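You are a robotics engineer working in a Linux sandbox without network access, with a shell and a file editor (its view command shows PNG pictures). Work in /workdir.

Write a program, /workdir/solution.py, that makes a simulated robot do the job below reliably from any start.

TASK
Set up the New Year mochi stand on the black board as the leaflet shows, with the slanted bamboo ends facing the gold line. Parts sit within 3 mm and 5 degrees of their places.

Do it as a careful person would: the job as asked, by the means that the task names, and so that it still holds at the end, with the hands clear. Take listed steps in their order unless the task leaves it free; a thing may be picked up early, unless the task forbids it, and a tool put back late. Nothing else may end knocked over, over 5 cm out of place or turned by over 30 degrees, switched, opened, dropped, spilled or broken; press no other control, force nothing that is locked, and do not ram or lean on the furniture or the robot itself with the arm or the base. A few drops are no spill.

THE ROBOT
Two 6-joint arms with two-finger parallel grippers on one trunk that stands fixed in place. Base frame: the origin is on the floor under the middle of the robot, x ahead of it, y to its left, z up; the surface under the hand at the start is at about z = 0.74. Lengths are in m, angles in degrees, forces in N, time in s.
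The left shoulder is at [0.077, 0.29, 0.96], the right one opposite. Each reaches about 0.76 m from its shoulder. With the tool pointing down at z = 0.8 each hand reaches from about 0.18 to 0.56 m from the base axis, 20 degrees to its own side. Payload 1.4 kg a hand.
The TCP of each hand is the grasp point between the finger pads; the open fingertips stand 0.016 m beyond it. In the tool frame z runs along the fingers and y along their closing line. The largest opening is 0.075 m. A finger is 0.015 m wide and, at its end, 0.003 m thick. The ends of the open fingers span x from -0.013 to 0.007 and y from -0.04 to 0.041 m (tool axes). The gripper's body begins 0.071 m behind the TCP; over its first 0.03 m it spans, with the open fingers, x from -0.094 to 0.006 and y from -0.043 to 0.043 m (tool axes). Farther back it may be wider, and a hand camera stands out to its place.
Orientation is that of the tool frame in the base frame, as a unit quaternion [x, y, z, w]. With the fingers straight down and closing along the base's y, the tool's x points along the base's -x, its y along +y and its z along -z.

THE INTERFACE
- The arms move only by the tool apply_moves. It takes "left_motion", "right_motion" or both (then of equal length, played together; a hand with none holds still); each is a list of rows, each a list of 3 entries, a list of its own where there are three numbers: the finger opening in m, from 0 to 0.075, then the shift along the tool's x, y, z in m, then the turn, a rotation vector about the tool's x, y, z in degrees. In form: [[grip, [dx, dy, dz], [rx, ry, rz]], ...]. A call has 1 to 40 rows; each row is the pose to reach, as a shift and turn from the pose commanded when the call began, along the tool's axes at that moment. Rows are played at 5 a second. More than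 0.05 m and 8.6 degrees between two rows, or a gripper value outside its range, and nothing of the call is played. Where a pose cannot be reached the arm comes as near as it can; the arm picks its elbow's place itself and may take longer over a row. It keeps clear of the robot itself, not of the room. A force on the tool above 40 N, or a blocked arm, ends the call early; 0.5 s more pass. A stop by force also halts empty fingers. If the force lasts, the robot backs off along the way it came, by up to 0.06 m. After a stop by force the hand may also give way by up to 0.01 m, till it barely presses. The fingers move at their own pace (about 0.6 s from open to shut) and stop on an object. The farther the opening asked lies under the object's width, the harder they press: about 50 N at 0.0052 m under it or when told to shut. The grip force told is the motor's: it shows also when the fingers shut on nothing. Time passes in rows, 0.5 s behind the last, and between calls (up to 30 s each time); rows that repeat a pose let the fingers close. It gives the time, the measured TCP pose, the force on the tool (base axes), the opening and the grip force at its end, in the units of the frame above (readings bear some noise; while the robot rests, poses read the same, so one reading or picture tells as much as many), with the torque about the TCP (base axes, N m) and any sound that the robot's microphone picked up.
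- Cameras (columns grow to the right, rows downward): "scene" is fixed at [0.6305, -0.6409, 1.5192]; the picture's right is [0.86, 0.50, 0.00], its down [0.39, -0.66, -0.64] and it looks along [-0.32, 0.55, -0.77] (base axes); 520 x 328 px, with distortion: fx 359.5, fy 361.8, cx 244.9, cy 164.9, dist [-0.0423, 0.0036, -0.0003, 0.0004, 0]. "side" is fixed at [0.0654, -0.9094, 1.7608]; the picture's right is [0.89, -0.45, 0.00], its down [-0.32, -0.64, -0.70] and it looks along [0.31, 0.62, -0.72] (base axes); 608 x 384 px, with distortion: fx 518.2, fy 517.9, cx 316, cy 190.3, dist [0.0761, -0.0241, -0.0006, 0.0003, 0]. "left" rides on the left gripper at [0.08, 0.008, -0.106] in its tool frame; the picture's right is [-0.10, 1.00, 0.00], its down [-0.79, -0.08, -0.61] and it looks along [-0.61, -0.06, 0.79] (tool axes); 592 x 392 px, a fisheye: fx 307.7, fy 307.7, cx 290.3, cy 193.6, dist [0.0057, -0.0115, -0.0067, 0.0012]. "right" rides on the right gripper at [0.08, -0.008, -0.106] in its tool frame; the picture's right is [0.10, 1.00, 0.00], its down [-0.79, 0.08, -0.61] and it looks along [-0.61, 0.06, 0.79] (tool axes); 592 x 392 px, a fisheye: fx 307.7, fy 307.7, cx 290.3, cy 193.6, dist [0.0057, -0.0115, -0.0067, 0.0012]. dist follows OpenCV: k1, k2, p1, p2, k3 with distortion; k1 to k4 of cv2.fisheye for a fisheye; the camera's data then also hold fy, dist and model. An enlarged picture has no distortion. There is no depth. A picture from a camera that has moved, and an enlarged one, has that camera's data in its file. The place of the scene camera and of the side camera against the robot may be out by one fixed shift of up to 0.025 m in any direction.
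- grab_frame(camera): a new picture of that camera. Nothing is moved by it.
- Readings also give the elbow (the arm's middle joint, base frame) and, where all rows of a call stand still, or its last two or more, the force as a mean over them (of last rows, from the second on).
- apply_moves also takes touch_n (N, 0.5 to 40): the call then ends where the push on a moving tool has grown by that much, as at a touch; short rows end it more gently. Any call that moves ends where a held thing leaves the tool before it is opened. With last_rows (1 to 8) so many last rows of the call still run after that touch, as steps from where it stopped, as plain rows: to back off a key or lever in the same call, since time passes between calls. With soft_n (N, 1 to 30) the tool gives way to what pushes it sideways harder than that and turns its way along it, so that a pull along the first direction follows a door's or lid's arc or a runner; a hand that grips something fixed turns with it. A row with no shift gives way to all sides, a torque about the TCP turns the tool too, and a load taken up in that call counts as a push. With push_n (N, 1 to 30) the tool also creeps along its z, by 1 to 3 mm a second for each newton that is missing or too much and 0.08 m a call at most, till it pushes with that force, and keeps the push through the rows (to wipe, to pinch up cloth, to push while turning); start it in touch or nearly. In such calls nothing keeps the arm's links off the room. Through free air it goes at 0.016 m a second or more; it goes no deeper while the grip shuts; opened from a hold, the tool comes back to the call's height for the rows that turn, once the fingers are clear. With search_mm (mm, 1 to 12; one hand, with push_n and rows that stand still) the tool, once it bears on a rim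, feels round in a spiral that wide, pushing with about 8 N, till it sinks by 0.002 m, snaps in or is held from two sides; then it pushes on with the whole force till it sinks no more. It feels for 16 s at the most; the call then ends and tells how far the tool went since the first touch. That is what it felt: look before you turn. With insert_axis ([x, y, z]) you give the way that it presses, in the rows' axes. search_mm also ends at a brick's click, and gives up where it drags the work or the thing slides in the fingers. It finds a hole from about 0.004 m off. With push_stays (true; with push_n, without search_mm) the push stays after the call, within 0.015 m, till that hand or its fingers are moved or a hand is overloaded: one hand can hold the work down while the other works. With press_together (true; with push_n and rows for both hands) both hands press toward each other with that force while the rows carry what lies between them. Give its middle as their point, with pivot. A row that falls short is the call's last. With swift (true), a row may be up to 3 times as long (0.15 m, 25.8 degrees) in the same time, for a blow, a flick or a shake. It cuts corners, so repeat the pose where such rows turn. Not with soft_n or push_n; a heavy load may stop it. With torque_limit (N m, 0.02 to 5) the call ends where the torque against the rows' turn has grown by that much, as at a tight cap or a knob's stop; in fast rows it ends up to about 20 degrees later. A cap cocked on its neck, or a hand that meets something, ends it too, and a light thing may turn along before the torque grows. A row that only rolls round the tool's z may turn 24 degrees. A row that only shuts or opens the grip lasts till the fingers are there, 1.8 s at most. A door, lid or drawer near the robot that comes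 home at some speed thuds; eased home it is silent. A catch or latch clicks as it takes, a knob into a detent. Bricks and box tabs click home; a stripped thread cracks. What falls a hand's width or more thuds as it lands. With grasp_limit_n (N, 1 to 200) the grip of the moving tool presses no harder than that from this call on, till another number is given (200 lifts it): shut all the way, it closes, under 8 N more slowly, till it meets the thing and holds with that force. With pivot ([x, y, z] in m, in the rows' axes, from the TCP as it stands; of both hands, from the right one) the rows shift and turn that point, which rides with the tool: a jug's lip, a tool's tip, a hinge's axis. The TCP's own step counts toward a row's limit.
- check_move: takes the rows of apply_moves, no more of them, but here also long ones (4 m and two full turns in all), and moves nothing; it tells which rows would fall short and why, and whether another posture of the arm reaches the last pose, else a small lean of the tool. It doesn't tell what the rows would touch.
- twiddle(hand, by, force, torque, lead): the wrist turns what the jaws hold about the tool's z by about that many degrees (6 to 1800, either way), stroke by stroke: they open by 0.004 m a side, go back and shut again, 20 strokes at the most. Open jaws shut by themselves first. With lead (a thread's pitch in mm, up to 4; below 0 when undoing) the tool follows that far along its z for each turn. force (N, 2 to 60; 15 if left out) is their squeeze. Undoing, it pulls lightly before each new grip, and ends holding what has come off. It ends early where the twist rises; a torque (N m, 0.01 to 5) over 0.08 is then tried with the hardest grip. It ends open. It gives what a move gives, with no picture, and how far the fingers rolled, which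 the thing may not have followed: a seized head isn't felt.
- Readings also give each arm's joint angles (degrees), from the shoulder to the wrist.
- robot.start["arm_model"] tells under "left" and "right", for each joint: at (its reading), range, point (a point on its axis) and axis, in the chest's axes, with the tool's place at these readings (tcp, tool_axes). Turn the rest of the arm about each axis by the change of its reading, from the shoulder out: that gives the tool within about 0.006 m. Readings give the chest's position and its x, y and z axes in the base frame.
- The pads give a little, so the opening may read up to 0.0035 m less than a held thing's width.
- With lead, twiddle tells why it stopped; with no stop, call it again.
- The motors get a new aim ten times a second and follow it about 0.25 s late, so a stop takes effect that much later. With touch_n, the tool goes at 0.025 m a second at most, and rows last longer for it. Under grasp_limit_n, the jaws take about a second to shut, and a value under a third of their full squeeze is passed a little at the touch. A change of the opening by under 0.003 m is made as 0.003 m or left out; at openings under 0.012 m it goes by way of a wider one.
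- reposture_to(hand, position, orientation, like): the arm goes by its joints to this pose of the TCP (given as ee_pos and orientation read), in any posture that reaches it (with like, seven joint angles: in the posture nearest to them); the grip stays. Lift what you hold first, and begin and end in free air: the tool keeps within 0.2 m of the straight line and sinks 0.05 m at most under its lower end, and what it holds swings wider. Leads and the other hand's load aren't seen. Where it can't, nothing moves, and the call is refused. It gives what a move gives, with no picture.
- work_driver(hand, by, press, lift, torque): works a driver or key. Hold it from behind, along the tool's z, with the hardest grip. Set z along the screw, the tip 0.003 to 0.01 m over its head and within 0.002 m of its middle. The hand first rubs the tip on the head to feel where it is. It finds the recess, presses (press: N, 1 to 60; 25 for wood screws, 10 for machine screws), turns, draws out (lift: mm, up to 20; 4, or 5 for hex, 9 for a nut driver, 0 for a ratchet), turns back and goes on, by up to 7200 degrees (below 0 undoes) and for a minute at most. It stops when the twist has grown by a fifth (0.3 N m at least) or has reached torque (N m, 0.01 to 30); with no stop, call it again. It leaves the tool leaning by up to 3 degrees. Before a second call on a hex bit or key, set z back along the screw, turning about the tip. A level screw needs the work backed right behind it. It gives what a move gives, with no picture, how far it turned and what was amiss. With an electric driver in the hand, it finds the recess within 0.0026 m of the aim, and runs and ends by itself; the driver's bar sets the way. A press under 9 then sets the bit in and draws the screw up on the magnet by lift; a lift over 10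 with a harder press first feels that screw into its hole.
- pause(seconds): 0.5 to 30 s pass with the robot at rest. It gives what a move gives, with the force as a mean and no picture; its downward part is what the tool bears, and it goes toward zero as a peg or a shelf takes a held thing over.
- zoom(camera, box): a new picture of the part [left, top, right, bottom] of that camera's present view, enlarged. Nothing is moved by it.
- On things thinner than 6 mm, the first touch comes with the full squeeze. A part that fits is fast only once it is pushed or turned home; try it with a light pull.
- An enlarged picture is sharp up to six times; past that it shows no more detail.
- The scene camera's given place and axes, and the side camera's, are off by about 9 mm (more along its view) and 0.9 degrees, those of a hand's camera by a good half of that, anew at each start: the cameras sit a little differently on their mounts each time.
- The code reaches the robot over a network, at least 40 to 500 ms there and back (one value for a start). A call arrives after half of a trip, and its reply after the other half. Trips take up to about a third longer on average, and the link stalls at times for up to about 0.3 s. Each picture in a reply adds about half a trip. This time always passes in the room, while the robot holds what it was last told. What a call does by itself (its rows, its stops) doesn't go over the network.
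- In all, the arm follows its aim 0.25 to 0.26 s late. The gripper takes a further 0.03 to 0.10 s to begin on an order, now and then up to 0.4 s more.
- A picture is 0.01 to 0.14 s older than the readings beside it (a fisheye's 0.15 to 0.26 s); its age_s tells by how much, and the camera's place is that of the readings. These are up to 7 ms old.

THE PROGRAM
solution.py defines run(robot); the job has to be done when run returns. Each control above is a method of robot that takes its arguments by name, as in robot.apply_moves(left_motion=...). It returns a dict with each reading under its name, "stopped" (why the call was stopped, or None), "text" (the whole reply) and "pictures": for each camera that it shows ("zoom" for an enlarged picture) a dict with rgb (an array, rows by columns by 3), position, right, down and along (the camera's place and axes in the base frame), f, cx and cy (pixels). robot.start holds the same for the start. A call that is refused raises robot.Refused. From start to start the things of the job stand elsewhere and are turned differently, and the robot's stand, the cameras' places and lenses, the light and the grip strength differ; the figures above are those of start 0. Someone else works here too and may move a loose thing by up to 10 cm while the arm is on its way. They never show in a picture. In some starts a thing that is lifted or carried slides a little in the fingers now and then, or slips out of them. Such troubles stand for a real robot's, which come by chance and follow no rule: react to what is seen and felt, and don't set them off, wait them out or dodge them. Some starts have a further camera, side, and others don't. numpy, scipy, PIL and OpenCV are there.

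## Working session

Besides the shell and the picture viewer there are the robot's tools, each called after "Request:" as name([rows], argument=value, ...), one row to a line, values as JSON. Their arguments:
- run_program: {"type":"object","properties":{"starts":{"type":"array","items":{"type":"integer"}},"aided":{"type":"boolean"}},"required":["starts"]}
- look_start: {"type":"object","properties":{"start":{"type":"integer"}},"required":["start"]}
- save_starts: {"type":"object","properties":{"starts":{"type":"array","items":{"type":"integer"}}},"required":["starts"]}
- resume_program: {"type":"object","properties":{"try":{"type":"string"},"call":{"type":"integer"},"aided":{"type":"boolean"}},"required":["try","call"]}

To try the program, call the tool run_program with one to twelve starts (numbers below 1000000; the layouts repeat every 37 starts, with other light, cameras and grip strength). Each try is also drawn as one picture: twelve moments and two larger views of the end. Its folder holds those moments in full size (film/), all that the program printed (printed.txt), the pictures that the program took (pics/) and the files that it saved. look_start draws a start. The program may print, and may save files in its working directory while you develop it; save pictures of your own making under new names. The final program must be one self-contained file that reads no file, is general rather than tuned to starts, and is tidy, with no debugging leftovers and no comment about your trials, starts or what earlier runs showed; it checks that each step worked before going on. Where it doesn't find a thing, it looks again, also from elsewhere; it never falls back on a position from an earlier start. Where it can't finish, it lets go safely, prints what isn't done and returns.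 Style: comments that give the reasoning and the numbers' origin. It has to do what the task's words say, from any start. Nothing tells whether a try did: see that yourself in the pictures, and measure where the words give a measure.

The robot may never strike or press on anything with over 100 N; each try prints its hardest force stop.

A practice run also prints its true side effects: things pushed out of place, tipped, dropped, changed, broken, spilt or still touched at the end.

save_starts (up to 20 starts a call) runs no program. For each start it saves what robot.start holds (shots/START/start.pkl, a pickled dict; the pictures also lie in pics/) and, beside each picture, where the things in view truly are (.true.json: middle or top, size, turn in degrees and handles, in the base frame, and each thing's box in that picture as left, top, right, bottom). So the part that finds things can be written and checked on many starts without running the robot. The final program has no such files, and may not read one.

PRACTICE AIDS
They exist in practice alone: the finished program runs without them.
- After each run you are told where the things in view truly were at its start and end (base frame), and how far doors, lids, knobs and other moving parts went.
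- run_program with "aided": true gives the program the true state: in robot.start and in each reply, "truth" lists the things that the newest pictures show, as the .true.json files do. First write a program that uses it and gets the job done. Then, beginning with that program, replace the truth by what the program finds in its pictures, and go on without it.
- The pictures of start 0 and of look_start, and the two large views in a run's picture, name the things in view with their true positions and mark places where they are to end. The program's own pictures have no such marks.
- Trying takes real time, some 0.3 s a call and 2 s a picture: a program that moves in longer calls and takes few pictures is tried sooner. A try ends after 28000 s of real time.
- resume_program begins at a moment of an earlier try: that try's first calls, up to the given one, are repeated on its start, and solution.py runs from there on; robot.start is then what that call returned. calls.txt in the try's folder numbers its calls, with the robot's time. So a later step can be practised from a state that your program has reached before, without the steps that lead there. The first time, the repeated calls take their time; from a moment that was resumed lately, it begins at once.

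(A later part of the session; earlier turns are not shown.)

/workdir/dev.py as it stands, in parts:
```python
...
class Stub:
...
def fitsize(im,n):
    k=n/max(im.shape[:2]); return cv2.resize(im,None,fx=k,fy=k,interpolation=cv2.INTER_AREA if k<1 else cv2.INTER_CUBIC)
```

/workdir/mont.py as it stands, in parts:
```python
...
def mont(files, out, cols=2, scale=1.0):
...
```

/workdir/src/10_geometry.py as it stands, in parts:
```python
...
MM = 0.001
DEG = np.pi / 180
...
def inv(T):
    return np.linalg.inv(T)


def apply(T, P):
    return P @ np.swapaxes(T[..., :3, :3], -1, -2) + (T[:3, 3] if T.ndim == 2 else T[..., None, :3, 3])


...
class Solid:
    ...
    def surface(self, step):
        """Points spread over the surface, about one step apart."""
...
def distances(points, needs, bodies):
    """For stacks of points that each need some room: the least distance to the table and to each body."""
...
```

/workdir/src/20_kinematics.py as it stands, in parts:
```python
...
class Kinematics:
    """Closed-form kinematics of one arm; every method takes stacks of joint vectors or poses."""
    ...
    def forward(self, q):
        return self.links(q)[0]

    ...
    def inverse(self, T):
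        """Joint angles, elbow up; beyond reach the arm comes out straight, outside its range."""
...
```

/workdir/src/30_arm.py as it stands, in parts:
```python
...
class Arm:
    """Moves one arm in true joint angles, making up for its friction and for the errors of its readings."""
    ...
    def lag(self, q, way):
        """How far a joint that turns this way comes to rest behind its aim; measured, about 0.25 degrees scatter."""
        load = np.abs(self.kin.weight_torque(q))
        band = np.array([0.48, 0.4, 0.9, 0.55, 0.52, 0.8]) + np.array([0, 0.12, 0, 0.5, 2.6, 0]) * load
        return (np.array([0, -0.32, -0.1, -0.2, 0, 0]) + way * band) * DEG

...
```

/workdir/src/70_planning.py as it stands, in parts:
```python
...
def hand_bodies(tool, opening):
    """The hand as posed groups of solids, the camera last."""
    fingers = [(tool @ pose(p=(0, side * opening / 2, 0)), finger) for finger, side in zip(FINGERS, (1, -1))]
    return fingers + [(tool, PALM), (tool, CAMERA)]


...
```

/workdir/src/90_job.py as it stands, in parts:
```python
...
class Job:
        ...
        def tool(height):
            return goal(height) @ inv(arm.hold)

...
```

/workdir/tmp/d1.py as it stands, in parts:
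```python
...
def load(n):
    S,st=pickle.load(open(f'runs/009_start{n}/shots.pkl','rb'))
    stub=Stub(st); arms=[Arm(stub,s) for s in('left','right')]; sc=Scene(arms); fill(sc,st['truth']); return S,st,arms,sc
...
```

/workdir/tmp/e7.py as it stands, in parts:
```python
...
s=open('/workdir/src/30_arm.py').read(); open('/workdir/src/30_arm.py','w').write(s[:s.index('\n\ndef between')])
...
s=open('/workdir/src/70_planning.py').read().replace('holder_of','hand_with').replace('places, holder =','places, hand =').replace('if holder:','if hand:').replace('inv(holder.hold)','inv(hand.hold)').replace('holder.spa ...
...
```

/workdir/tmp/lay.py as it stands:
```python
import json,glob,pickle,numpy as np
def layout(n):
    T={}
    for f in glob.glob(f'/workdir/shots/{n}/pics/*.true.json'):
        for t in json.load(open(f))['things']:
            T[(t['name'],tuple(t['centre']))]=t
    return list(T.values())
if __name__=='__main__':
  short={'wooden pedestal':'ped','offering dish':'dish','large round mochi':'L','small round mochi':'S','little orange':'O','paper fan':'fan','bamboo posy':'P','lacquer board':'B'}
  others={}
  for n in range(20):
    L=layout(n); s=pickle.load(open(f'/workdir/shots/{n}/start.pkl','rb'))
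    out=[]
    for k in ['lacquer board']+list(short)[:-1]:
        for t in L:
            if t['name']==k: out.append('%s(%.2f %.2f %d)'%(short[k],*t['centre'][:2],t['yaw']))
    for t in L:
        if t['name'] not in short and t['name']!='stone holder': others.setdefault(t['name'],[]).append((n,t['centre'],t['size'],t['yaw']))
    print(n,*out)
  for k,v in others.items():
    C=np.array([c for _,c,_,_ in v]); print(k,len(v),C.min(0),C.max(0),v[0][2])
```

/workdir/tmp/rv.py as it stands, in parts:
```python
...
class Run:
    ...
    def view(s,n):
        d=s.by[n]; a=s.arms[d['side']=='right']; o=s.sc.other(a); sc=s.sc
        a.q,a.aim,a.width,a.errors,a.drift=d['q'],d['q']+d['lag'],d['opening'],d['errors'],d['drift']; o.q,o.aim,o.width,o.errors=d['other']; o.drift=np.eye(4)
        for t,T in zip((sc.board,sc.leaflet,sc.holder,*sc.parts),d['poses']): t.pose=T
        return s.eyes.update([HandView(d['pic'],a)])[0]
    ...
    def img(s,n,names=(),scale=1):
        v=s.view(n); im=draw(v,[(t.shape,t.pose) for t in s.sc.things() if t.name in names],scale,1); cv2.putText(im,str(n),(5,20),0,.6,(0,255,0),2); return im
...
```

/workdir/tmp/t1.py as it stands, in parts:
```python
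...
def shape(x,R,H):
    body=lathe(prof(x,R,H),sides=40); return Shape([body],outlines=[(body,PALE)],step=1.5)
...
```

View /workdir/tmp/s.png

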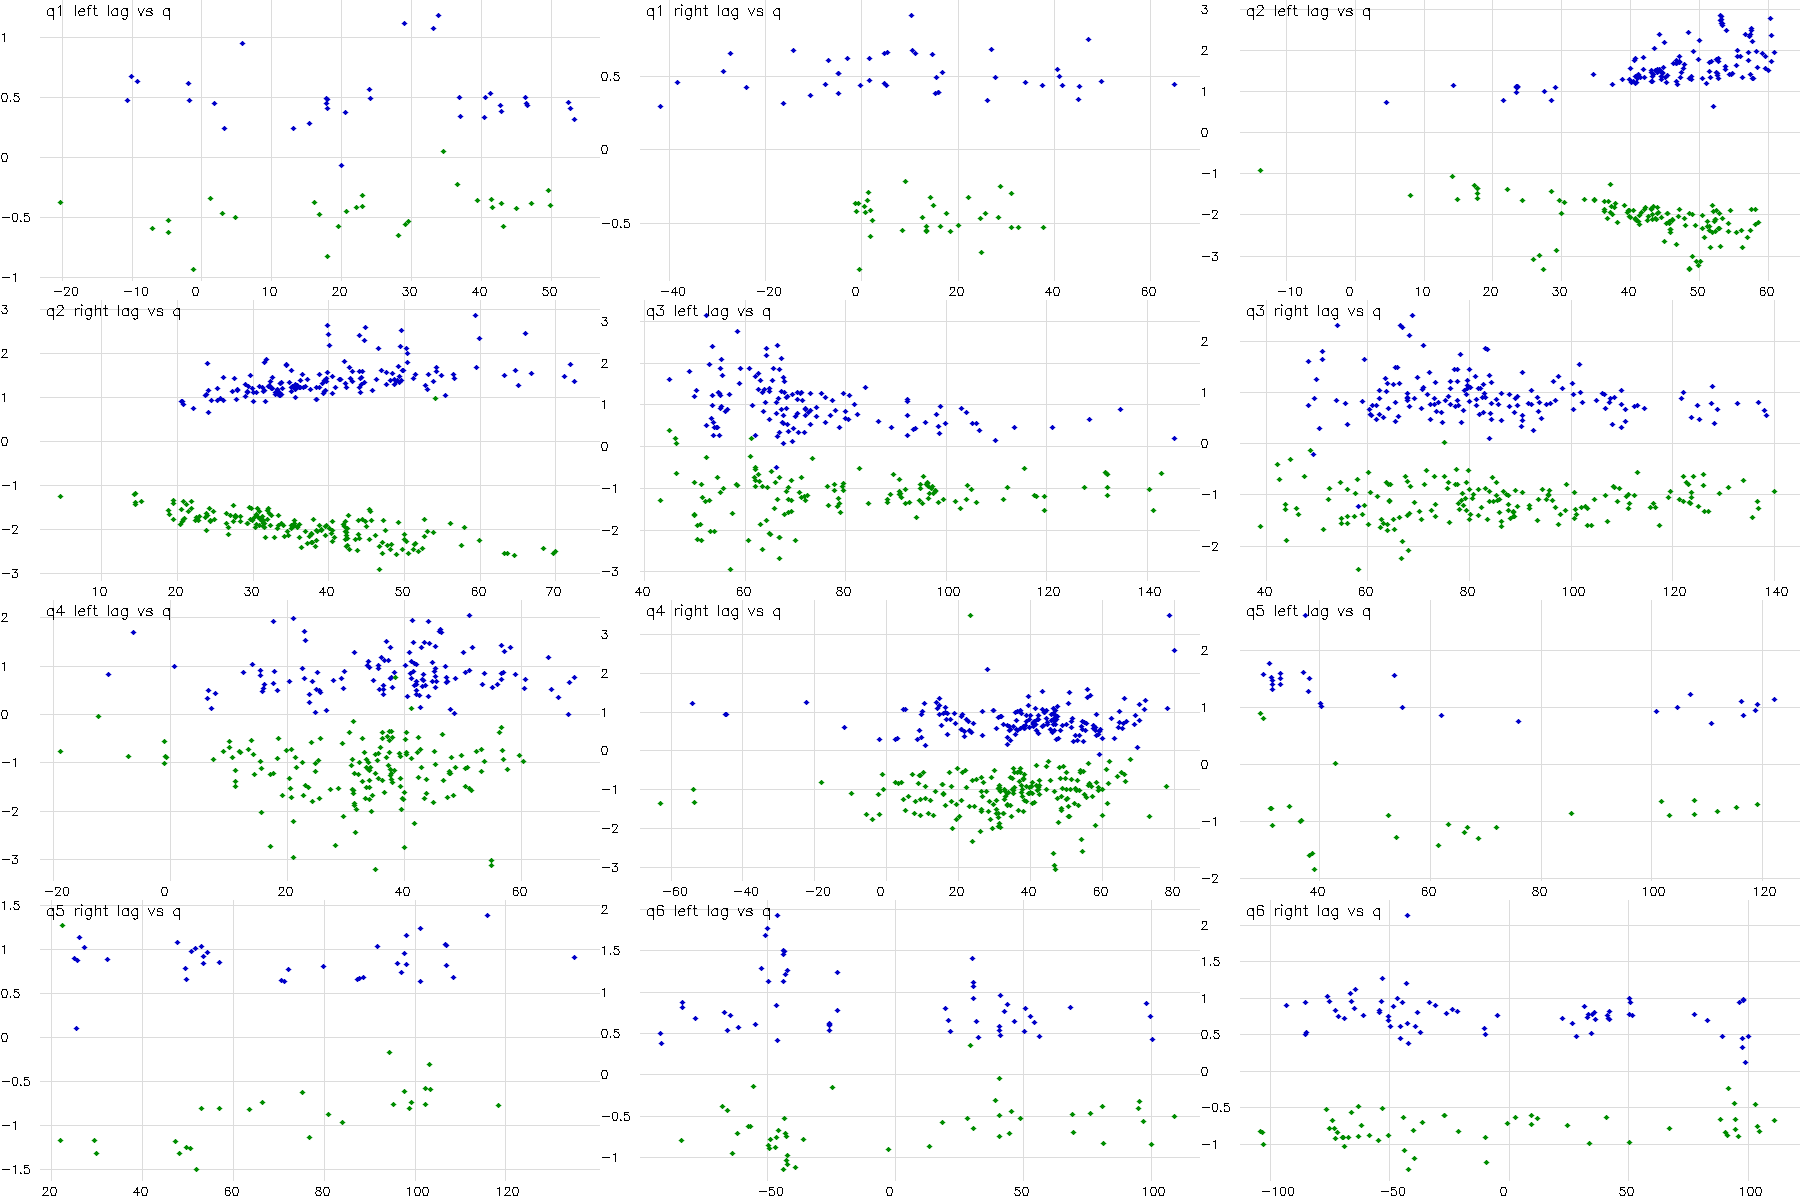

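```bash
cd /workdir && export PYTHONPATH=$PYTHONPATH:/workdir/tmp && cat > tmp/n3.py <<'E'
from p1 import *
R=pickle.load(open('tmp/moves.pkl','rb'))
f=lambda v:' '.join('%5.2f'%x for x in v/DEG)
for run,stop in (('021_start18',74),('021_start2',83)):
    st=pickle.load(open(f'runs/{run}/views.pkl','rb'))[1]; k=Kinematics(st,'left'); a=Arm(Stub(st),'left')
    S=[r for r in R if r['run']==run and r['side']=='left']
    last=[r for r in S if r['n']<stop][-1]; D=k.forward(last['q1'])@inv(k.forward(last['aim1']))
    print(run,last['n'],f(last['aim1']-last['q1']))
    for part in ([r for r in S if r['n']<stop],[r for r in S if r['n']>stop]):
        part=[r for r in part if r['by'] in('travel','approach','line')]
        e0=np.array([r['aim1']-r['q1']-a.lag(r['q1'],r['way1']) for r in part]); e1=np.array([k.inverse(D@k.forward(r['aim1']))-r['q1']-a.lag(r['q1'],r['way1']) for r in part])
        print(len(part),'as is',f(np.median(e0,0)),' reset',f(np.median(e1,0)))
E
python3 tmp/n3.py; grep -h -A40 -E '^--- 74 ' runs/021_start18/calls_text.txt | head -24 | cut -c1-220
```

```text
021_start18 64 -0.40 -1.02  0.69  0.68 -0.84 -0.48
21 as is  0.01  0.04  0.02  0.11  0.06 -0.05  reset -0.73  1.24  0.23 -0.74  0.28 -0.96
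37 as is  0.64 -0.91 -0.75  0.98  0.07  0.43  reset -0.11  0.10 -0.19  0.01  0.19 -0.42
021_start2 73 -0.67 -1.03  0.61  0.74  0.82  0.47
23 as is  0.01  0.09 -0.16  0.25 -0.18 -0.05  reset  0.38 -0.30 -0.12 -0.57 -0.34 -0.84
107 as is -0.25  0.15  0.20  0.17  0.19  0.28  reset  0.12  0.25 -0.35  0.15 -0.15 -0.59
--- 74 apply_moves right_motion=7 rows, last [0.0, -0.0254, -0.0133, -0.0464, 3.0286, -2.0172, -1.5123]
time_s: 135.0
left_ee_pos: [0.2097, 0.5093, 0.9926]
left_orientation: [-0.411, 0.912, -0.011, -0.022]
left_contact_force: [1.8, 1.4, 0.4]
left_mean force: [1.83, 1.78, 0.77]
left_moment: [0.07, 0.05, 0.01]
left_gripper_width: 0.0174
left_grasp_force: 0.0
left_joint angles: [-53.5, 8.9, 0.0, 92.7, 81.2, 90.2, -5.0]
left_elbow: [0.0961, 0.349, 1.2208]
right_ee_pos: [0.3854, -0.196, 0.7836]
right_orientation: [-0.524, 0.817, 0.171, 0.169]
right_contact_force: [-0.7, 0.4, -1.6]
right_mean force: [-0.28, 0.59, -2.66]
right_moment: [0.02, -0.02, -0.01]
right_gripper_width: 0.0356
right_grasp_force: 0.1
right_joint angles: [10.9, 26.0, 0.0, 121.4, 21.1, 64.5, -51.9]
right_elbow: [0.1931, -0.2742, 1.1969]
right joints allow a turn about the tool's z of: [180.0, -60.0]
chest position: [-0.0001, 0.0, 0.9598]
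chest axes: [[1.0, 0.0, 0.0], [0.0, 1.0, 0.0], [0.0, 0.0, 1.0]]
stopped in row 7 (right hand): the held thing left the tool; the commanded pose is now the measured one
```

```bash
cd /workdir && sed -n '/PLAN fan/,/PLAN posy/p' runs/021_start0/log.txt | cut -c1-140 | grep -v nudge; echo; sed -n '/PLAN fan/,/PLAN posy/p' runs/021_start4/log.txt | cut -c1-140 | grep -v -e nudge -e '  board True'; sed -n '/INSPECT/,$p' runs/021_start4/log.txt | cut -c1-140
```

```text
PLAN fan @126 t220 right cost 0.4 39/16  > 40/22 goal [66.0, 0.0, -17.0] 
  measure fan @129 t224 q0.77 n330 [2.4 1.1 0.1 | -0.2 -0.6 1.0] est-truth 1.6 1.5 z-0.5 yaw -0.3 lean 1.2/1
  approach @130 t229 [0.4 -1.0 -2.7 | -0.6 0.2 -0.3]
  measure fan @132 t229 q0.81 n318 [-0.2 0.0 0.1 | 0.3 -0.0 -0.1] est-truth 1.4 1.0 z-0.5 yaw -0.4 lean 1.0/1
  grip @136 t235 0.0 -> 2.1 mm 49.7 N
  watch @139 t246 left face 0.86
  board True q0.91 n611 seen [-0.5 0.1 0.7 | 0.2 0.3 -0.2] drift [0.2 0.1 -0.1 | -0.1 -0.2 0.2]
  board True q0.94 n444 seen [1.1 -0.7 -0.4 | -0.2 -0.1 -0.1] drift [-0.5 0.3 0.3 | 0.1 0.1 0.1]
  measure fan @143 t246 q0.86 n414 [0.4 1.2 2.1 | 0.5 0.1 -0.1] est-truth 0.1 -0.3 z1.6 yaw -0.1 lean 0.3/0
  board True q0.95 n614 seen [-0.1 1.7 0.4 | 0.1 0.1 0.1] drift [0.0 -0.8 -0.1 | -0.2 -0.2 0.1]
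  board True q0.94 n448 seen [0.4 -0.5 0.5 | -0.1 -0.1 -0.0] drift [-0.6 0.4 -0.1 | 0.1 0.1 0.1]
  measure fan @148 t249 q0.86 n405 [0.2 -0.5 -0.0 | -0.1 -0.1 0.1] est-truth 0.5 0.3 z2.4 yaw -0.1 lean 0.9/1
  approach @149 t253 [-1.8 2.1 -1.5 | 0.3 0.5 0.2]
  board True q0.97 n578 seen [0.1 0.2 -0.1 | 0.1 -0.0 0.0] drift [-0.1 -0.7 0.1 | -0.2 -0.1 0.1]
  board True q0.93 n445 seen [1.5 -0.8 2.4 | -0.2 -0.1 0.0] drift [-1.6 0.7 -1.9 | 0.2 0.1 0.1]
  measure fan @158 t262 q0.86 n372 [0.0 -0.0 -0.1 | -0.2 -0.0 -0.1] est-truth 0.9 0.2 z1.1 yaw 0.6 lean 0.3/0
  SEATED True [1.5 0.0 1.1 | 0.3 -0.1 -0.4]
  grip @159 t264 17.0 -> 17.1 mm 0.1 N
  board True q0.84 n693 seen [0.0 -0.0 -0.0 | -0.0 -0.0 0.0] drift [-0.1 -0.3 0.2 | -0.1 -0.1 0.0]
  board True q0.94 n460 seen [0.4 -0.3 0.7 | -0.1 -0.1 -0.0] drift [-1.5 0.7 -2.1 | 0.2 0.1 0.1]
  measure fan @164 t267 q0.91 n525 [1.1 -0.1 1.1 | 0.0 2.6 -0.2] est-truth 0.4 0.6 z1.1 yaw -0.2 lean 2.6/3
  MISPLACED fan 1.48
PLAN fan @164 t267 right cost 0.4 45/21  > 45/21 goal [66.0, 0.0, -17.0] 
  board True q0.87 n657 seen [-0.3 0.7 0.0 | 0.1 0.2 -0.1] drift [0.1 -0.5 0.0 | -0.1 -0.1 0.1]
  measure fan @168 t275 q0.83 n271 [-0.3 -0.6 -0.2 | 0.1 0.2 0.0] est-truth 0.3 -0.1 z0.9 yaw -0.2 lean 2.8/3
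  approach @169 t280 [0.2 -0.4 0.1 | 0.0 -0.1 0.1]
  board True q0.91 n517 seen [-0.0 -0.0 -0.0 | 0.1 0.0 -0.0] drift [0.1 -0.4 0.1 | -0.1 -0.1 0.1]
  measure fan @171 t280 q0.80 n265 [-0.2 0.2 0.1 | -0.1 -0.0 0.1] est-truth 0.1 0.2 z1.0 yaw -0.1 lean 2.7/3
  grip @172 t282 0.0 -> 2.1 mm 50.1 N
  watch @175 t292 left face 0.85
  board True q0.87 n582 seen [0.3 0.2 -0.2 | 0.2 0.1 -0.1] drift [-0.2 -0.2 0.2 | -0.2 -0.1 0.1]
  board True q0.92 n428 seen [-1.0 0.3 -1.7 | 0.0 0.0 -0.1] drift [0.8 -0.2 1.4 | -0.0 -0.0 0.1]
  measure fan @179 t292 q0.85 n355 [-0.4 0.8 -0.1 | 0.2 0.4 -0.1] est-truth -0.3 0.4 z2.0 yaw 0.1 lean 0.7/1
  board True q0.94 n537 seen [-0.4 0.0 -0.0 | -0.1 0.1 -0.0] drift [0.1 -0.2 0.1 | -0.1 -0.1 0.1]
  board True q0.92 n424 seen [0.3 -0.1 0.6 | -0.0 0.0 0.0] drift [0.4 -0.0 0.7 | 0.0 -0.0 0.1]
  measure fan @184 t294 q0.87 n349 [0.2 -0.0 -0.1 | 0.0 -0.1 -0.1] est-truth 0.0 -0.1 z1.7 yaw 0.2 lean 0.2/0
  approach @185 t299 [-1.5 -0.4 -4.5 | -0.6 0.2 -0.1]
  board True q0.97 n515 seen [-0.0 0.0 -0.0 | -0.0 -0.1 0.1] drift [0.1 -0.2 0.2 | -0.1 -0.1 0.0]
  board True q0.93 n426 seen [1.2 -0.6 2.2 | -0.2 -0.1 0.1] drift [-0.7 0.4 -1.3 | 0.1 0.0 0.0]
  measure fan @194 t308 q0.87 n310 [0.4 -0.1 0.1 | -0.2 -0.2 0.0] est-truth 0.6 0.4 z1.1 yaw -0.2 lean 0.3/0
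  SEATED True [0.8 0.8 1.1 | 0.3 -0.0 -0.2]
  grip @195 t310 17.0 -> 17.1 mm 0.1 N
  board True q0.87 n642 seen [1.5 -0.3 0.6 | -0.1 -0.2 0.1] drift [-1.1 0.1 -0.3 | 0.0 0.1 -0.0]
  board True q0.93 n435 seen [0.4 -0.1 0.6 | -0.1 -0.1 -0.0] drift [-1.0 0.6 -1.8 | 0.2 0.1 0.1]
  measure fan @200 t312 q0.82 n520 [0.4 0.8 1.3 | -0.1 0.5 1.2] est-truth -0.0 0.9 z1.3 yaw 0.2 lean 0.5/1
  MISPLACED fan 0.51
PLAN posy @200 t312 left cost 1.2 30/30  > 29/69 goal [0.0, 98.0, -7.0] 

PLAN fan @222 t416 right cost 1.2 0/25  > 0/5 goal [66.0, 0.0, -17.0] 
  measure fan @225 t424 q0.72 n377 [3.7 -0.8 0.4 | 0.4 -0.5 -0.1] est-truth 4.6 -1.2 z-0.8 yaw 0.4 lean 1.2/1
  approach @226 t429 [0.3 -0.8 -0.9 | -0.2 -0.2 -0.3]
  measure fan @228 t429 q0.76 n384 [-1.7 -0.3 0.4 | -0.2 0.0 -0.1] est-truth 2.9 -1.2 z-0.4 yaw 0.3 lean 1.0/1
  grip @229 t432 0.0 -> 2.0 mm 54.2 N
  watch @232 t444 left face 0.75
  measure fan @236 t444 q0.79 n353 [1.3 -9.3 -1.6 | -0.2 -0.2 -0.4] est-truth 7.8 -8.4 z-0.0 yaw -0.1 lean 4.3/4
PLAN fan @236 t444 right cost 1.2 4/7 held > 0/5 goal [66.0, 0.0, -17.0] 
  watch @239 t459 left face 0.75
  measure fan @243 t459 q0.80 n361 [0.1 0.2 0.3 | -0.1 -0.1 -0.3] est-truth 7.4 -8.1 z0.4 yaw -0.2 lean 5.0/5
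  measure fan @248 t464 q0.74 n328 [1.4 9.7 4.2 | 0.2 -0.6 0.3] est-truth 3.8 -1.6 z1.3 yaw -0.3 lean 1.4/1
  measure fan @253 t468 q0.80 n343 [-2.0 0.9 0.1 | 0.5 0.8 0.2] est-truth 3.1 -0.7 z0.9 yaw -0.7 lean 1.4/1
  approach @254 t474 [1.5 -0.6 -0.3 | -0.1 0.4 -0.3]
  measure fan @260 t480 q0.84 n289 [-0.2 -0.0 -0.3 | -0.2 0.2 -0.0] est-truth 1.6 -0.7 z0.8 yaw -0.0 lean 0.4/1
  SEATED True [1.0 -0.1 0.8 | -0.3 -0.3 -0.0]
  grip @261 t484 17.0 -> 17.2 mm 0.1 N
  measure fan @266 t487 q0.89 n451 [0.9 -0.3 0.9 | 0.3 3.9 -0.2] est-truth 2.3 -0.4 z0.9 yaw -0.2 lean 3.9/3
  MISPLACED fan 2.12
PLAN fan @266 t487 right cost 0.3 35/20  > 35/20 goal [66.0, 0.0, -17.0] 
  measure fan @270 t497 q0.79 n264 [-0.1 -0.3 -0.6 | -0.2 -0.0 0.3] est-truth 2.2 -0.4 z0.2 yaw 0.0 lean 3.8/3
  approach @271 t503 [0.3 -2.5 -2.3 | -0.5 0.0 -0.2]
  measure fan @273 t503 q0.81 n260 [-0.5 -0.2 -0.8 | -0.1 0.2 -0.0] est-truth 2.1 -0.5 z-0.6 yaw -0.0 lean 4.1/3
  grip @276 t509 0.0 -> 2.0 mm 53.5 N
  watch @279 t520 left face 0.87
  measure fan @283 t520 q0.83 n454 [0.3 0.6 1.3 | 0.6 -0.1 0.6] est-truth 2.3 -0.9 z1.6 yaw 0.4 lean 0.4/1
  measure fan @288 t524 q0.84 n446 [-0.0 -0.1 -0.6 | 0.1 0.0 -0.0] est-truth 4.0 -1.3 z1.2 yaw 0.2 lean 0.3/1
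  approach @289 t530 [-0.3 -0.8 -2.3 | -0.4 0.5 -0.2]
  stir @295 t544 [0.3 -2.4 14.0 | 1.5 -0.2 -0.9]
  measure fan @299 t544 q0.84 n428 [-1.0 0.1 0.5 | -0.2 0.4 0.0] est-truth 2.1 -1.1 z1.6 yaw 0.1 lean 1.1/1
  SEATED False [1.4 -0.2 15.6 | 1.1 0.2 -1.0]
  measure fan @304 t549 q0.82 n433 [1.1 0.0 0.1 | 0.0 -0.5 -0.0] est-truth 2.8 -1.1 z2.5 yaw 0.6 lean 1.5/2
  measure fan @309 t554 q0.85 n445 [0.2 0.0 0.4 | 0.1 -0.1 0.0] est-truth 2.6 -0.6 z1.5 yaw 0.2 lean 0.2/1
  approach @310 t559 [-0.6 -1.1 -1.7 | -0.7 0.1 0.1]
  stir @313 t570 [1.3 -0.1 1.2 | 0.0 -0.2 -0.2]
  measure fan @317 t570 q0.83 n402 [-0.5 -0.1 -0.7 | -0.2 0.2 -0.1] est-truth 2.4 -0.5 z0.8 yaw -0.0 lean 0.3/1
  SEATED True [1.1 -0.5 0.8 | -0.3 -0.1 -0.1]
  grip @318 t573 17.0 -> 17.2 mm 0.1 N
  measure fan @323 t576 q0.89 n525 [0.5 -0.5 0.9 | 0.5 2.0 -0.1] est-truth 1.7 -0.4 z0.9 yaw 0.0 lean 2.1/1
  MISPLACED fan 1.26
PLAN fan @323 t576 right cost 0.2 35/20  > 35/20 goal [66.0, 0.0, -17.0] 
  measure fan @327 t586 q0.81 n267 [0.2 -0.1 -0.3 | -0.0 -0.1 0.0] est-truth 1.9 -0.5 z0.6 yaw 0.1 lean 2.0/1
  approach @328 t592 [0.7 0.2 2.4 | 0.3 -0.1 -0.4]
  measure fan @330 t592 q0.74 n265 [-0.2 -0.2 -1.0 | -0.0 0.1 -0.1] est-truth 1.8 -0.7 z-0.4 yaw -0.0 lean 2.1/1
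  grip @333 t598 0.0 -> 2.0 mm 53.8 N
  watch @336 t608 left face 0.88
  measure fan @340 t608 q0.86 n442 [0.5 -0.2 0.8 | 0.1 -0.1 0.4] est-truth 2.9 -0.6 z1.9 yaw 0.2 lean 0.7/1
  measure fan @345 t613 q0.86 n443 [0.1 0.1 0.7 | 0.0 -0.1 0.0] est-truth 3.4 -1.3 z1.9 yaw -0.2 lean 0.2/1
  approach @346 t618 [-0.3 1.1 -1.0 | -0.3 -0.3 0.2]
  stir @348 t627 [1.5 -1.5 0.7 | 0.6 -0.1 -0.2]
  measure fan @352 t627 q0.81 n396 [-0.1 0.1 -0.5 | -0.2 0.1 -0.1] est-truth 2.4 -0.7 z0.9 yaw -0.3 lean 0.4/1
  SEATED True [1.4 -0.2 0.9 | 0.4 -0.1 -0.3]
  grip @353 t631 17.0 -> 17.2 mm 0.2 N
  measure fan @358 t634 q0.81 n508 [0.6 -0.0 0.9 | 0.4 0.6 1.5] est-truth 1.6 -0.6 z0.9 yaw 0.4 lean 0.7/0
  MISPLACED fan 0.59
PLAN posy @358 t634 left cost 1.5 20/60  > 19/53 goal [-63.0, 318.0, -22.0] 
INSPECT @453 t822
  board True q0.79 n560 seen [0.0 -0.5 -0.2 | -0.0 -0.1 -0.0] drift [0.8 1.5 1.2 | -0.0 0.3 0.2]
  board True q0.85 n491 seen [0.1 0.2 -0.1 | -0.0 -0.1 -0.0] drift [-0.3 -0.8 -0.2 | 0.1 0.2 0.1]
  measure pedestal @460 t841 q0.72 n147 [0.1 0.7 1.0 | 0.5 0.7 -0.3] est-truth 0.7 0.5 z1.0 yaw -0.5 lean 0.8/0
  MISPLACED pedestal 0.33
  measure dish @462 t841 q0.71 n506 [-0.4 0.3 0.5 | 0.4 0.9 -0.0] est-truth 1.8 -0.7 z1.3 yaw 0.1 lean 1.0/0
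  MISPLACED dish 0.36
  measure large mochi @464 t841 q0.58 n108 [0.7 2.4 0.6 | -0.0 -0.4 -0.0] est-truth 2.0 0.8 z1.9 yaw 0.0 lean 1.5/0
  MISPLACED large mochi 0.58
  measure small mochi @466 t841 q0.50 n98 NONE
  measure orange @468 t841 q0.50 n249 NONE
  measure fan @470 t841 q0.80 n408 [0.9 0.7 -0.1 | -0.3 -2.8 -0.6] est-truth 2.6 0.4 z0.8 yaw 0.8 lean 2.2/3
  MISPLACED fan 0.50
  measure posy @472 t841 q0.74 n626 [1.4 0.7 1.5 | 0.5 -0.0 -0.0] est-truth 1.9 1.3 z2.5 yaw -0.2 lean 0.7/0
  MISPLACED posy 1.14
  measure posy @474 t841 q0.82 n541 [0.2 -1.8 0.5 | -0.1 -0.1 -0.3] est-truth -0.3 -2.9 z2.2 yaw -0.2 lean 0.7/0
  MISPLACED posy 0.73
END @476 t863 cpu 66
```

```bash
cd /workdir && export PYTHONPATH=$PYTHONPATH:/workdir/tmp && cat > tmp/n4.py <<'E'
# truth of one thing through the pictures of a run, printed when it changes
from rv import *
run,name=sys.argv[1:3]; a=int(sys.argv[3]) if len(sys.argv)>3 else 0
V=pickle.load(open(f'/workdir/runs/{run}/views.pkl','rb'))[0]; last=None
for v in V:
    t=[(t['centre'],t['yaw'],t['tilt']) for t in v['truth'] or [] if name in t['name']]
    if v['n']>=a and t:
        if t!=last: print('\n',v['n'],v['side'][0],t,end=' ')
        else: print(v['n'],end=' ')
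        last=t
E
python3 tmp/n4.py 021_start4 'paper fan' 350; echo; sed -n '/PLAN posy/,/INSPECT/p' runs/021_start4/log.txt | cut -c1-140 | grep -v -e nudge;  sed -n '1,/PLAN/p' runs/021_start4/log.txt | cut -c1-140
```

```text
 350 l [([0.517, -0.095, 0.825], -90.0, 1)] 351 352 
 355 r [([0.518, -0.095, 0.825], -89.0, 0)] 356 357 358 361 362 364 365 369 370 374 375 377 378 380 381 386 387 389 390 
 396 l [([0.514, -0.095, 0.825], -90.0, 3)] 397 400 401 404 405 407 408 415 416 418 419 424 425 428 429 431 432 434 435 440 441 448 449 452 453 457 458 459 460 461 462 463 464 465 466 467 468 469 470 471 472 473 474 
PLAN posy @358 t634 left cost 1.5 20/60  > 19/53 goal [-63.0, 318.0, -22.0] 
  measure posy @362 t645 q0.81 n550 [5.0 2.6 1.7 | -0.2 0.3 -0.3] est-truth 5.7 2.7 z1.6 yaw -0.0 lean 0.3/0
  approach @363 t653 [-0.9 -1.1 -1.5 | 0.1 -0.0 -0.1]
  measure posy @365 t653 q0.77 n469 [-1.1 -0.8 -3.0 | -0.0 0.2 -0.5] est-truth 4.8 1.8 z-1.4 yaw -0.6 lean 0.5/0
  grip @366 t656 0.0 -> 35.0 mm 20.7 N
  measure posy @370 t664 q0.65 n372 [-0.3 0.3 -0.2 | 0.1 0.1 -0.2] est-truth 4.3 1.7 z-1.0 yaw -1.0 lean 0.7/0
  approach @371 t669 [3.9 -0.6 -0.2 | 0.0 -0.6 0.0]
  SEATED True [4.2 -0.6 2.8 | 0.0 -0.6 0.0]
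  grip @372 t670 50.0 -> 50.0 mm 0.1 N
  measure posy @375 t674 q0.81 n552 [5.2 -2.1 1.9 | 0.0 -0.0 -0.1] est-truth 4.8 1.7 z1.9 yaw -0.6 lean 0.0/0
PLAN posy @375 t674 left cost 0.4 39/46  > 40/63 goal [0.0, 98.0, -7.0] 
  measure posy @378 t680 q0.79 n485 [-0.8 2.8 -1.4 | -0.1 0.5 -0.2] est-truth 4.3 4.6 z0.5 yaw -0.8 lean 0.5/0
  approach @379 t688 [-0.3 0.5 -0.8 | 0.2 0.0 0.1]
  measure posy @381 t688 q0.67 n414 [0.5 -1.3 -2.8 | -0.3 0.2 -0.0] est-truth 5.0 3.6 z-2.2 yaw -0.9 lean 0.8/0
  grip @383 t692 0.0 -> 35.0 mm 20.7 N
  board True q0.95 n367 seen [1.8 -1.7 -0.7 | 0.0 0.4 -0.4] drift [-0.8 0.8 0.4 | -0.0 -0.3 0.4]
  measure posy @387 t698 q0.72 n302 [0.6 -1.1 -0.4 | -0.7 -0.6 -0.1] est-truth 0.0 0.7 z0.6 yaw 0.5 lean 0.8/1
  board True q0.93 n365 seen [1.9 1.2 0.2 | 0.0 -0.1 0.2] drift [-1.9 -0.4 0.0 | 0.0 -0.2 0.2]
  measure posy @390 t701 q0.73 n306 [0.0 -0.2 -0.1 | 0.0 -0.1 -0.0] est-truth -0.2 1.2 z1.3 yaw 0.1 lean 0.2/1
  approach @391 t705 [-0.7 0.4 -0.8 | 0.0 0.2 -0.1]
  stir @395 t716 [-0.7 1.5 -1.2 | -0.2 0.2 0.0]
  board True q0.96 n292 seen [-2.4 1.2 -2.2 | 0.2 0.3 0.0] drift [0.2 -1.3 1.5 | -0.1 -0.4 0.2]
  measure posy @397 t716 q0.70 n295 [-0.0 0.1 0.0 | 0.1 -0.0 0.1] est-truth 0.1 0.6 z0.7 yaw -0.1 lean 0.3/1
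  SEATED True [1.5 0.4 0.7 | -0.2 -0.2 -0.1]
  grip @398 t719 50.0 -> 49.8 mm 0.0 N
  board True q0.86 n586 seen [0.0 -0.1 0.1 | -0.1 -0.2 0.0] drift [-1.9 0.6 -0.3 | -0.1 0.6 0.2]
  measure posy @401 t722 q0.85 n480 [1.1 0.8 1.0 | -0.3 0.7 -0.2] est-truth 0.5 1.0 z1.0 yaw -0.2 lean 0.8/0
  MISPLACED posy 0.62
PLAN posy @401 t722 right cost 1.0 9/52  > 10/42 goal [-0.0, -98.0, -7.0] 
  measure posy @405 t734 q0.82 n515 [0.8 -0.6 3.0 | 0.0 0.4 4.5] est-truth 1.5 -2.3 z3.1 yaw -0.4 lean 0.4/0
  approach @406 t742 [-1.8 1.5 2.8 | 0.2 0.4 -0.0]
  measure posy @408 t742 q0.76 n445 [0.1 -0.4 -1.2 | -0.1 0.2 0.4] est-truth 0.8 -2.6 z1.9 yaw -0.0 lean 0.6/0
  grip @412 t750 0.0 -> 35.2 mm 21.5 N
  board True q0.85 n227 seen [0.0 -0.1 -0.1 | -0.0 -0.0 -0.0] drift [-0.5 0.7 1.5 | 0.6 0.0 -0.4]
  measure posy @416 t757 q0.71 n361 [-1.0 -1.5 1.1 | -0.1 5.2 0.2] est-truth 1.5 -0.7 z2.9 yaw -0.2 lean 5.2/5
  board True q0.82 n235 seen [-0.0 -0.0 -0.0 | -0.0 0.0 -0.0] drift [-0.3 0.8 1.2 | 0.7 -0.1 -0.3]
  measure posy @419 t761 q0.74 n360 [-0.1 0.0 0.1 | 0.1 0.0 0.1] est-truth 0.6 -0.3 z1.9 yaw -0.0 lean 0.1/1
  approach @420 t766 [-1.7 0.4 0.2 | -0.1 -0.1 0.3]
  board True q0.79 n225 seen [-0.0 0.0 0.0 | 0.0 -0.0 -0.0] drift [-0.6 0.4 1.4 | 0.5 -0.0 -0.4]
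  measure posy @425 t772 q0.69 n248 [0.1 0.1 0.1 | 0.0 -0.2 0.0] est-truth 0.8 0.2 z1.5 yaw -0.1 lean 0.4/1
  SEATED True [1.1 0.2 1.5 | 0.2 -0.4 -0.1]
  grip @426 t775 50.0 -> 50.0 mm 0.1 N
  board True q0.90 n260 seen [0.0 -0.2 0.6 | -0.0 -0.2 -0.0] drift [-0.5 0.5 0.7 | 0.5 0.1 -0.4]
  measure posy @429 t778 q0.84 n519 [1.3 -0.3 1.0 | 0.7 0.7 -0.1] est-truth 1.0 -0.7 z1.0 yaw -0.1 lean 1.0/0
  MISPLACED posy 0.73
PLAN posy @429 t778 right cost 0.5 40/48  > 40/47 goal [0.0, -98.0, -7.0] 
  board True q0.88 n573 seen [-0.0 0.3 0.5 | -0.2 -0.3 0.1] drift [0.1 -0.3 -0.4 | 0.1 0.3 -0.1]
  measure posy @432 t785 q0.90 n538 [-0.9 -1.2 1.1 | -0.2 -0.3 -0.3] est-truth -0.1 -1.8 z2.2 yaw -0.3 lean 0.7/0
  approach @433 t792 [0.1 -2.0 1.0 | -0.3 0.3 -0.2]
  board True q0.94 n347 seen [0.5 -0.2 -0.2 | 0.1 0.6 -0.2] drift [-0.3 -0.1 -0.3 | 0.0 -0.4 0.1]
  measure posy @435 t792 q0.78 n477 [0.4 0.4 -1.6 | -0.3 -0.5 0.3] est-truth -0.2 -1.2 z0.6 yaw -0.1 lean 0.2/0
  grip @437 t797 0.0 -> 35.0 mm 21.3 N
  board True q0.80 n536 seen [0.0 0.1 0.0 | 0.0 -0.0 -0.0] drift [-0.3 -0.6 0.2 | 0.1 0.3 0.0]
  measure posy @441 t801 q0.71 n380 [0.2 0.6 0.3 | 0.2 -0.3 -0.1] est-truth 0.9 -0.9 z1.2 yaw -0.1 lean 0.2/1
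  approach @442 t806 [-0.6 -1.2 -2.1 | -0.5 0.3 -0.1]
  board True q0.82 n385 seen [0.0 0.1 -0.0 | 0.0 -0.0 0.0] drift [-0.2 -0.5 0.8 | 0.2 0.2 0.0]
  measure posy @449 t815 q0.68 n372 [-0.1 0.1 -0.0 | -0.0 0.0 -0.1] est-truth 0.3 -1.4 z1.4 yaw -0.5 lean 0.6/0
  SEATED True [-0.9 0.2 1.4 | 0.6 0.1 -0.5]
  grip @450 t818 50.0 -> 49.8 mm 0.1 N
  board True q0.89 n575 seen [0.7 -0.6 1.2 | -0.1 -0.2 -0.0] drift [-0.8 -0.0 -0.3 | 0.3 0.4 0.0]
  measure posy @453 t822 q0.89 n538 [-1.1 0.1 1.7 | 0.3 0.8 0.0] est-truth -0.4 -1.2 z1.7 yaw 0.0 lean 0.8/0
  MISPLACED posy 0.31
INSPECT @453 t822
calibrated True [4, 4] 2 @20 t38
  find dish 8 q0.81 n451 (0.565 0.160 40) est-truth 0.4 -0.2 z-0.1 yaw -0.2 lean 0.0/0
  find large mochi 8 q1.00 n81 (0.360 -0.336 0) est-truth 0.6 0.7 z-2.5 yaw 0.0 lean 0.0/0
  find small mochi 8 q0.90 n61 (0.311 -0.047 -2) est-truth 0.8 -0.0 z-1.1 yaw 0.0 lean 0.1/0
  find orange 8 q0.87 n127 (0.464 -0.468 -11) est-truth 0.1 -0.7 z-1.0 yaw 14.6 lean 0.1/0
  find fan 8 q0.88 n316 (0.468 -0.378 33) est-truth 1.5 -0.1 z-1.2 yaw 0.5 lean 0.6/1
  find posy 8 q0.72 n552 (0.439 0.180 -118) est-truth 0.5 -0.4 z-0.1 yaw 0.2 lean 0.1/0
  find posy 8 q0.69 n473 (0.337 -0.473 63) est-truth 0.3 -1.7 z0.1 yaw -4.9 lean 0.0/0
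  find pedestal 8 q0.91 n346 (0.338 0.106 39) est-truth -0.0 0.1 z0.7 yaw 0.3 lean 0.1/0
PLAN pedestal @20 t38 right cost 0.1 19/60  > 19/67 goal [-0.0, -0.0, 0.0] 
```

```bash
cd /workdir && export PYTHONPATH=$PYTHONPATH:/workdir/tmp && python3 tmp/n4.py 021_start4 'lacquer' | cut -c1-100; python3 tmp/n4.py 021_start2 'lacquer' | cut -c1-100; python3 - <<'E'
from rv import *
R=Run('021_start4')
for n in (386,389,396,400):
    v=R.view(n); a=v.arm; f=R.part('fan')
    print(n,[np.round(distances(apply(T,np.vstack([s.surface(4*MM) for s in S])),0,[(f.pose,f.shape.solids)])[1]/MM,1) for T,S in hand_bodies(v.tool(),v.opening)])
mont([fitsize(R.img(n,('board','fan'),1),800) for n in (389,396)]+[fitsize(cv2.imread(p),800) for p in sorted(glob.glob('runs/021_start4/film/*'))[-3:-1]],'tmp/s.png',2)
E
ls runs/021_start4/film
```

```text
 9 l [([0.458, -0.095, 0.756], -90.0, 0)] 11 14 16 18 20 22 23 27 29 30 32 33 37 38 40 41 45 46 49 5

 9 l [([0.508, -0.045, 0.756], -90.0, 0)] 11 16 18 20 23 24 26 27 33 34 36 37 40 41 44 45 47 48 50 5
 333 l [([0.507, -0.043, 0.756], -89.0, 0)] 334 335 336 338 339 340 341 343 344 345 346 354 355 356 
 385 l [([0.508, -0.043, 0.756], -89.0, 0)] 386 387 388 396 397 398 399 401 402 403 404 406 407 408 
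386 [np.float64(40.0), np.float64(40.0), np.float64(40.0), np.float64(40.0)]
389 [np.float64(40.0), np.float64(40.0), np.float64(40.0), np.float64(40.0)]
396 [np.float64(36.9), np.float64(40.0), np.float64(40.0), np.float64(40.0)]
400 [np.float64(40.0), np.float64(40.0), np.float64(40.0), np.float64(40.0)]
00_0s.png
01_38s.png
02_74s.png
03_111s.png
04_143s.png
05_204s.png
06_258s.png
07_361s.png
08_452s.png
09_627s.png
10_742s.png
11_863s.png
```

View /workdir/tmp/s.png

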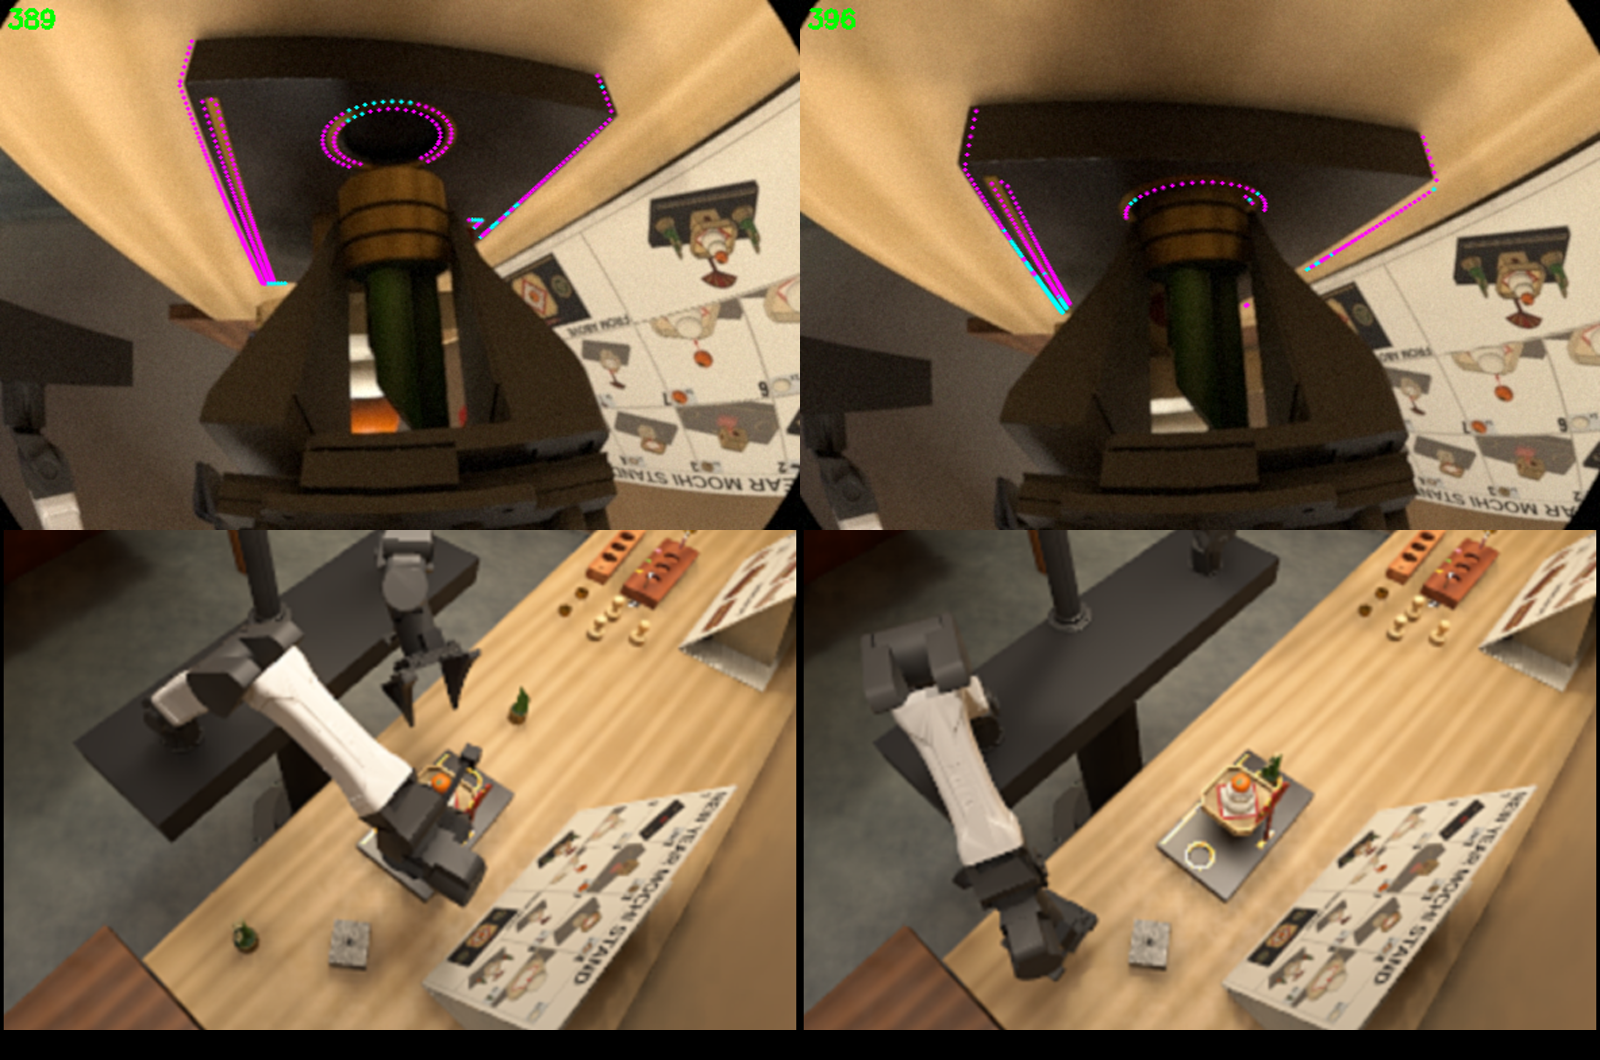

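```bash
cd /workdir && ls start0 start0/pics; python3 -c "
import json,glob
for f in glob.glob('shots/0/pics/*side.true.json')[:1]:
    d=json.load(open(f)); 
    for t in (d if isinstance(d,list) else d.get('things',d)): print(t)
" | cut -c1-260 | head -30
```

```text
start0:
pics

start0/pics:
000_left.json
000_left.png
000_right.json
000_right.png
000_scene.json
000_scene.png
000_side.json
000_side.png
{'name': 'wooden pedestal', 'centre': [0.487, 0.238, 0.764], 'size': [0.056, 0.056, 0.048], 'yaw': 9.0, 'tilt': 0, 'foot_top_z': [0.74, 0.788], 'box': [263, 118, 284, 145]}
{'name': 'offering dish', 'centre': [0.378, 0.134, 0.753], 'size': [0.104, 0.104, 0.026], 'yaw': -95.0, 'tilt': 0, 'foot_top_z': [0.74, 0.766], 'box': [236, 155, 272, 184]}
{'name': 'large round mochi', 'centre': [0.344, -0.281, 0.751], 'size': [0.058, 0.055, 0.023], 'yaw': -64.0, 'tilt': 0, 'foot_top_z': [0.74, 0.763], 'box': [290, 270, 314, 293]}
{'name': 'small round mochi', 'centre': [0.45, -0.319, 0.749], 'size': [0.044, 0.042, 0.019], 'yaw': 103.0, 'tilt': 0, 'foot_top_z': [0.74, 0.759], 'box': [340, 268, 359, 285]}
{'name': 'little orange', 'centre': [0.328, -0.056, 0.752], 'size': [0.031, 0.029, 0.024], 'yaw': 90.0, 'tilt': 0, 'foot_top_z': [0.74, 0.765], 'box': [254, 211, 265, 224]}
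{'name': 'paper fan', 'centre': [0.547, -0.341, 0.827], 'size': [0.094, 0.004, 0.16], 'yaw': -122.0, 'tilt': 1, 'foot_top_z': [0.747, 0.907], 'box': [390, 217, 396, 264]}
{'name': 'bamboo posy', 'centre': [0.321, 0.301, 0.791], 'size': [0.036, 0.036, 0.101], 'yaw': -132.0, 'tilt': 0, 'foot_top_z': [0.74, 0.841], 'box': [206, 116, 213, 146]}
{'name': 'bamboo posy', 'centre': [0.347, -0.435, 0.791], 'size': [0.036, 0.036, 0.101], 'yaw': -126.0, 'tilt': 0, 'foot_top_z': [0.74, 0.841], 'box': [325, 311, 342, 344]}
{'name': 'lacquer board', 'centre': [0.458, -0.095, 0.756], 'size': [0.26, 0.152, 0.032], 'yaw': -90.0, 'tilt': 0, 'foot_top_z': [0.74, 0.772], 'box': [265, 170, 360, 260]}
```

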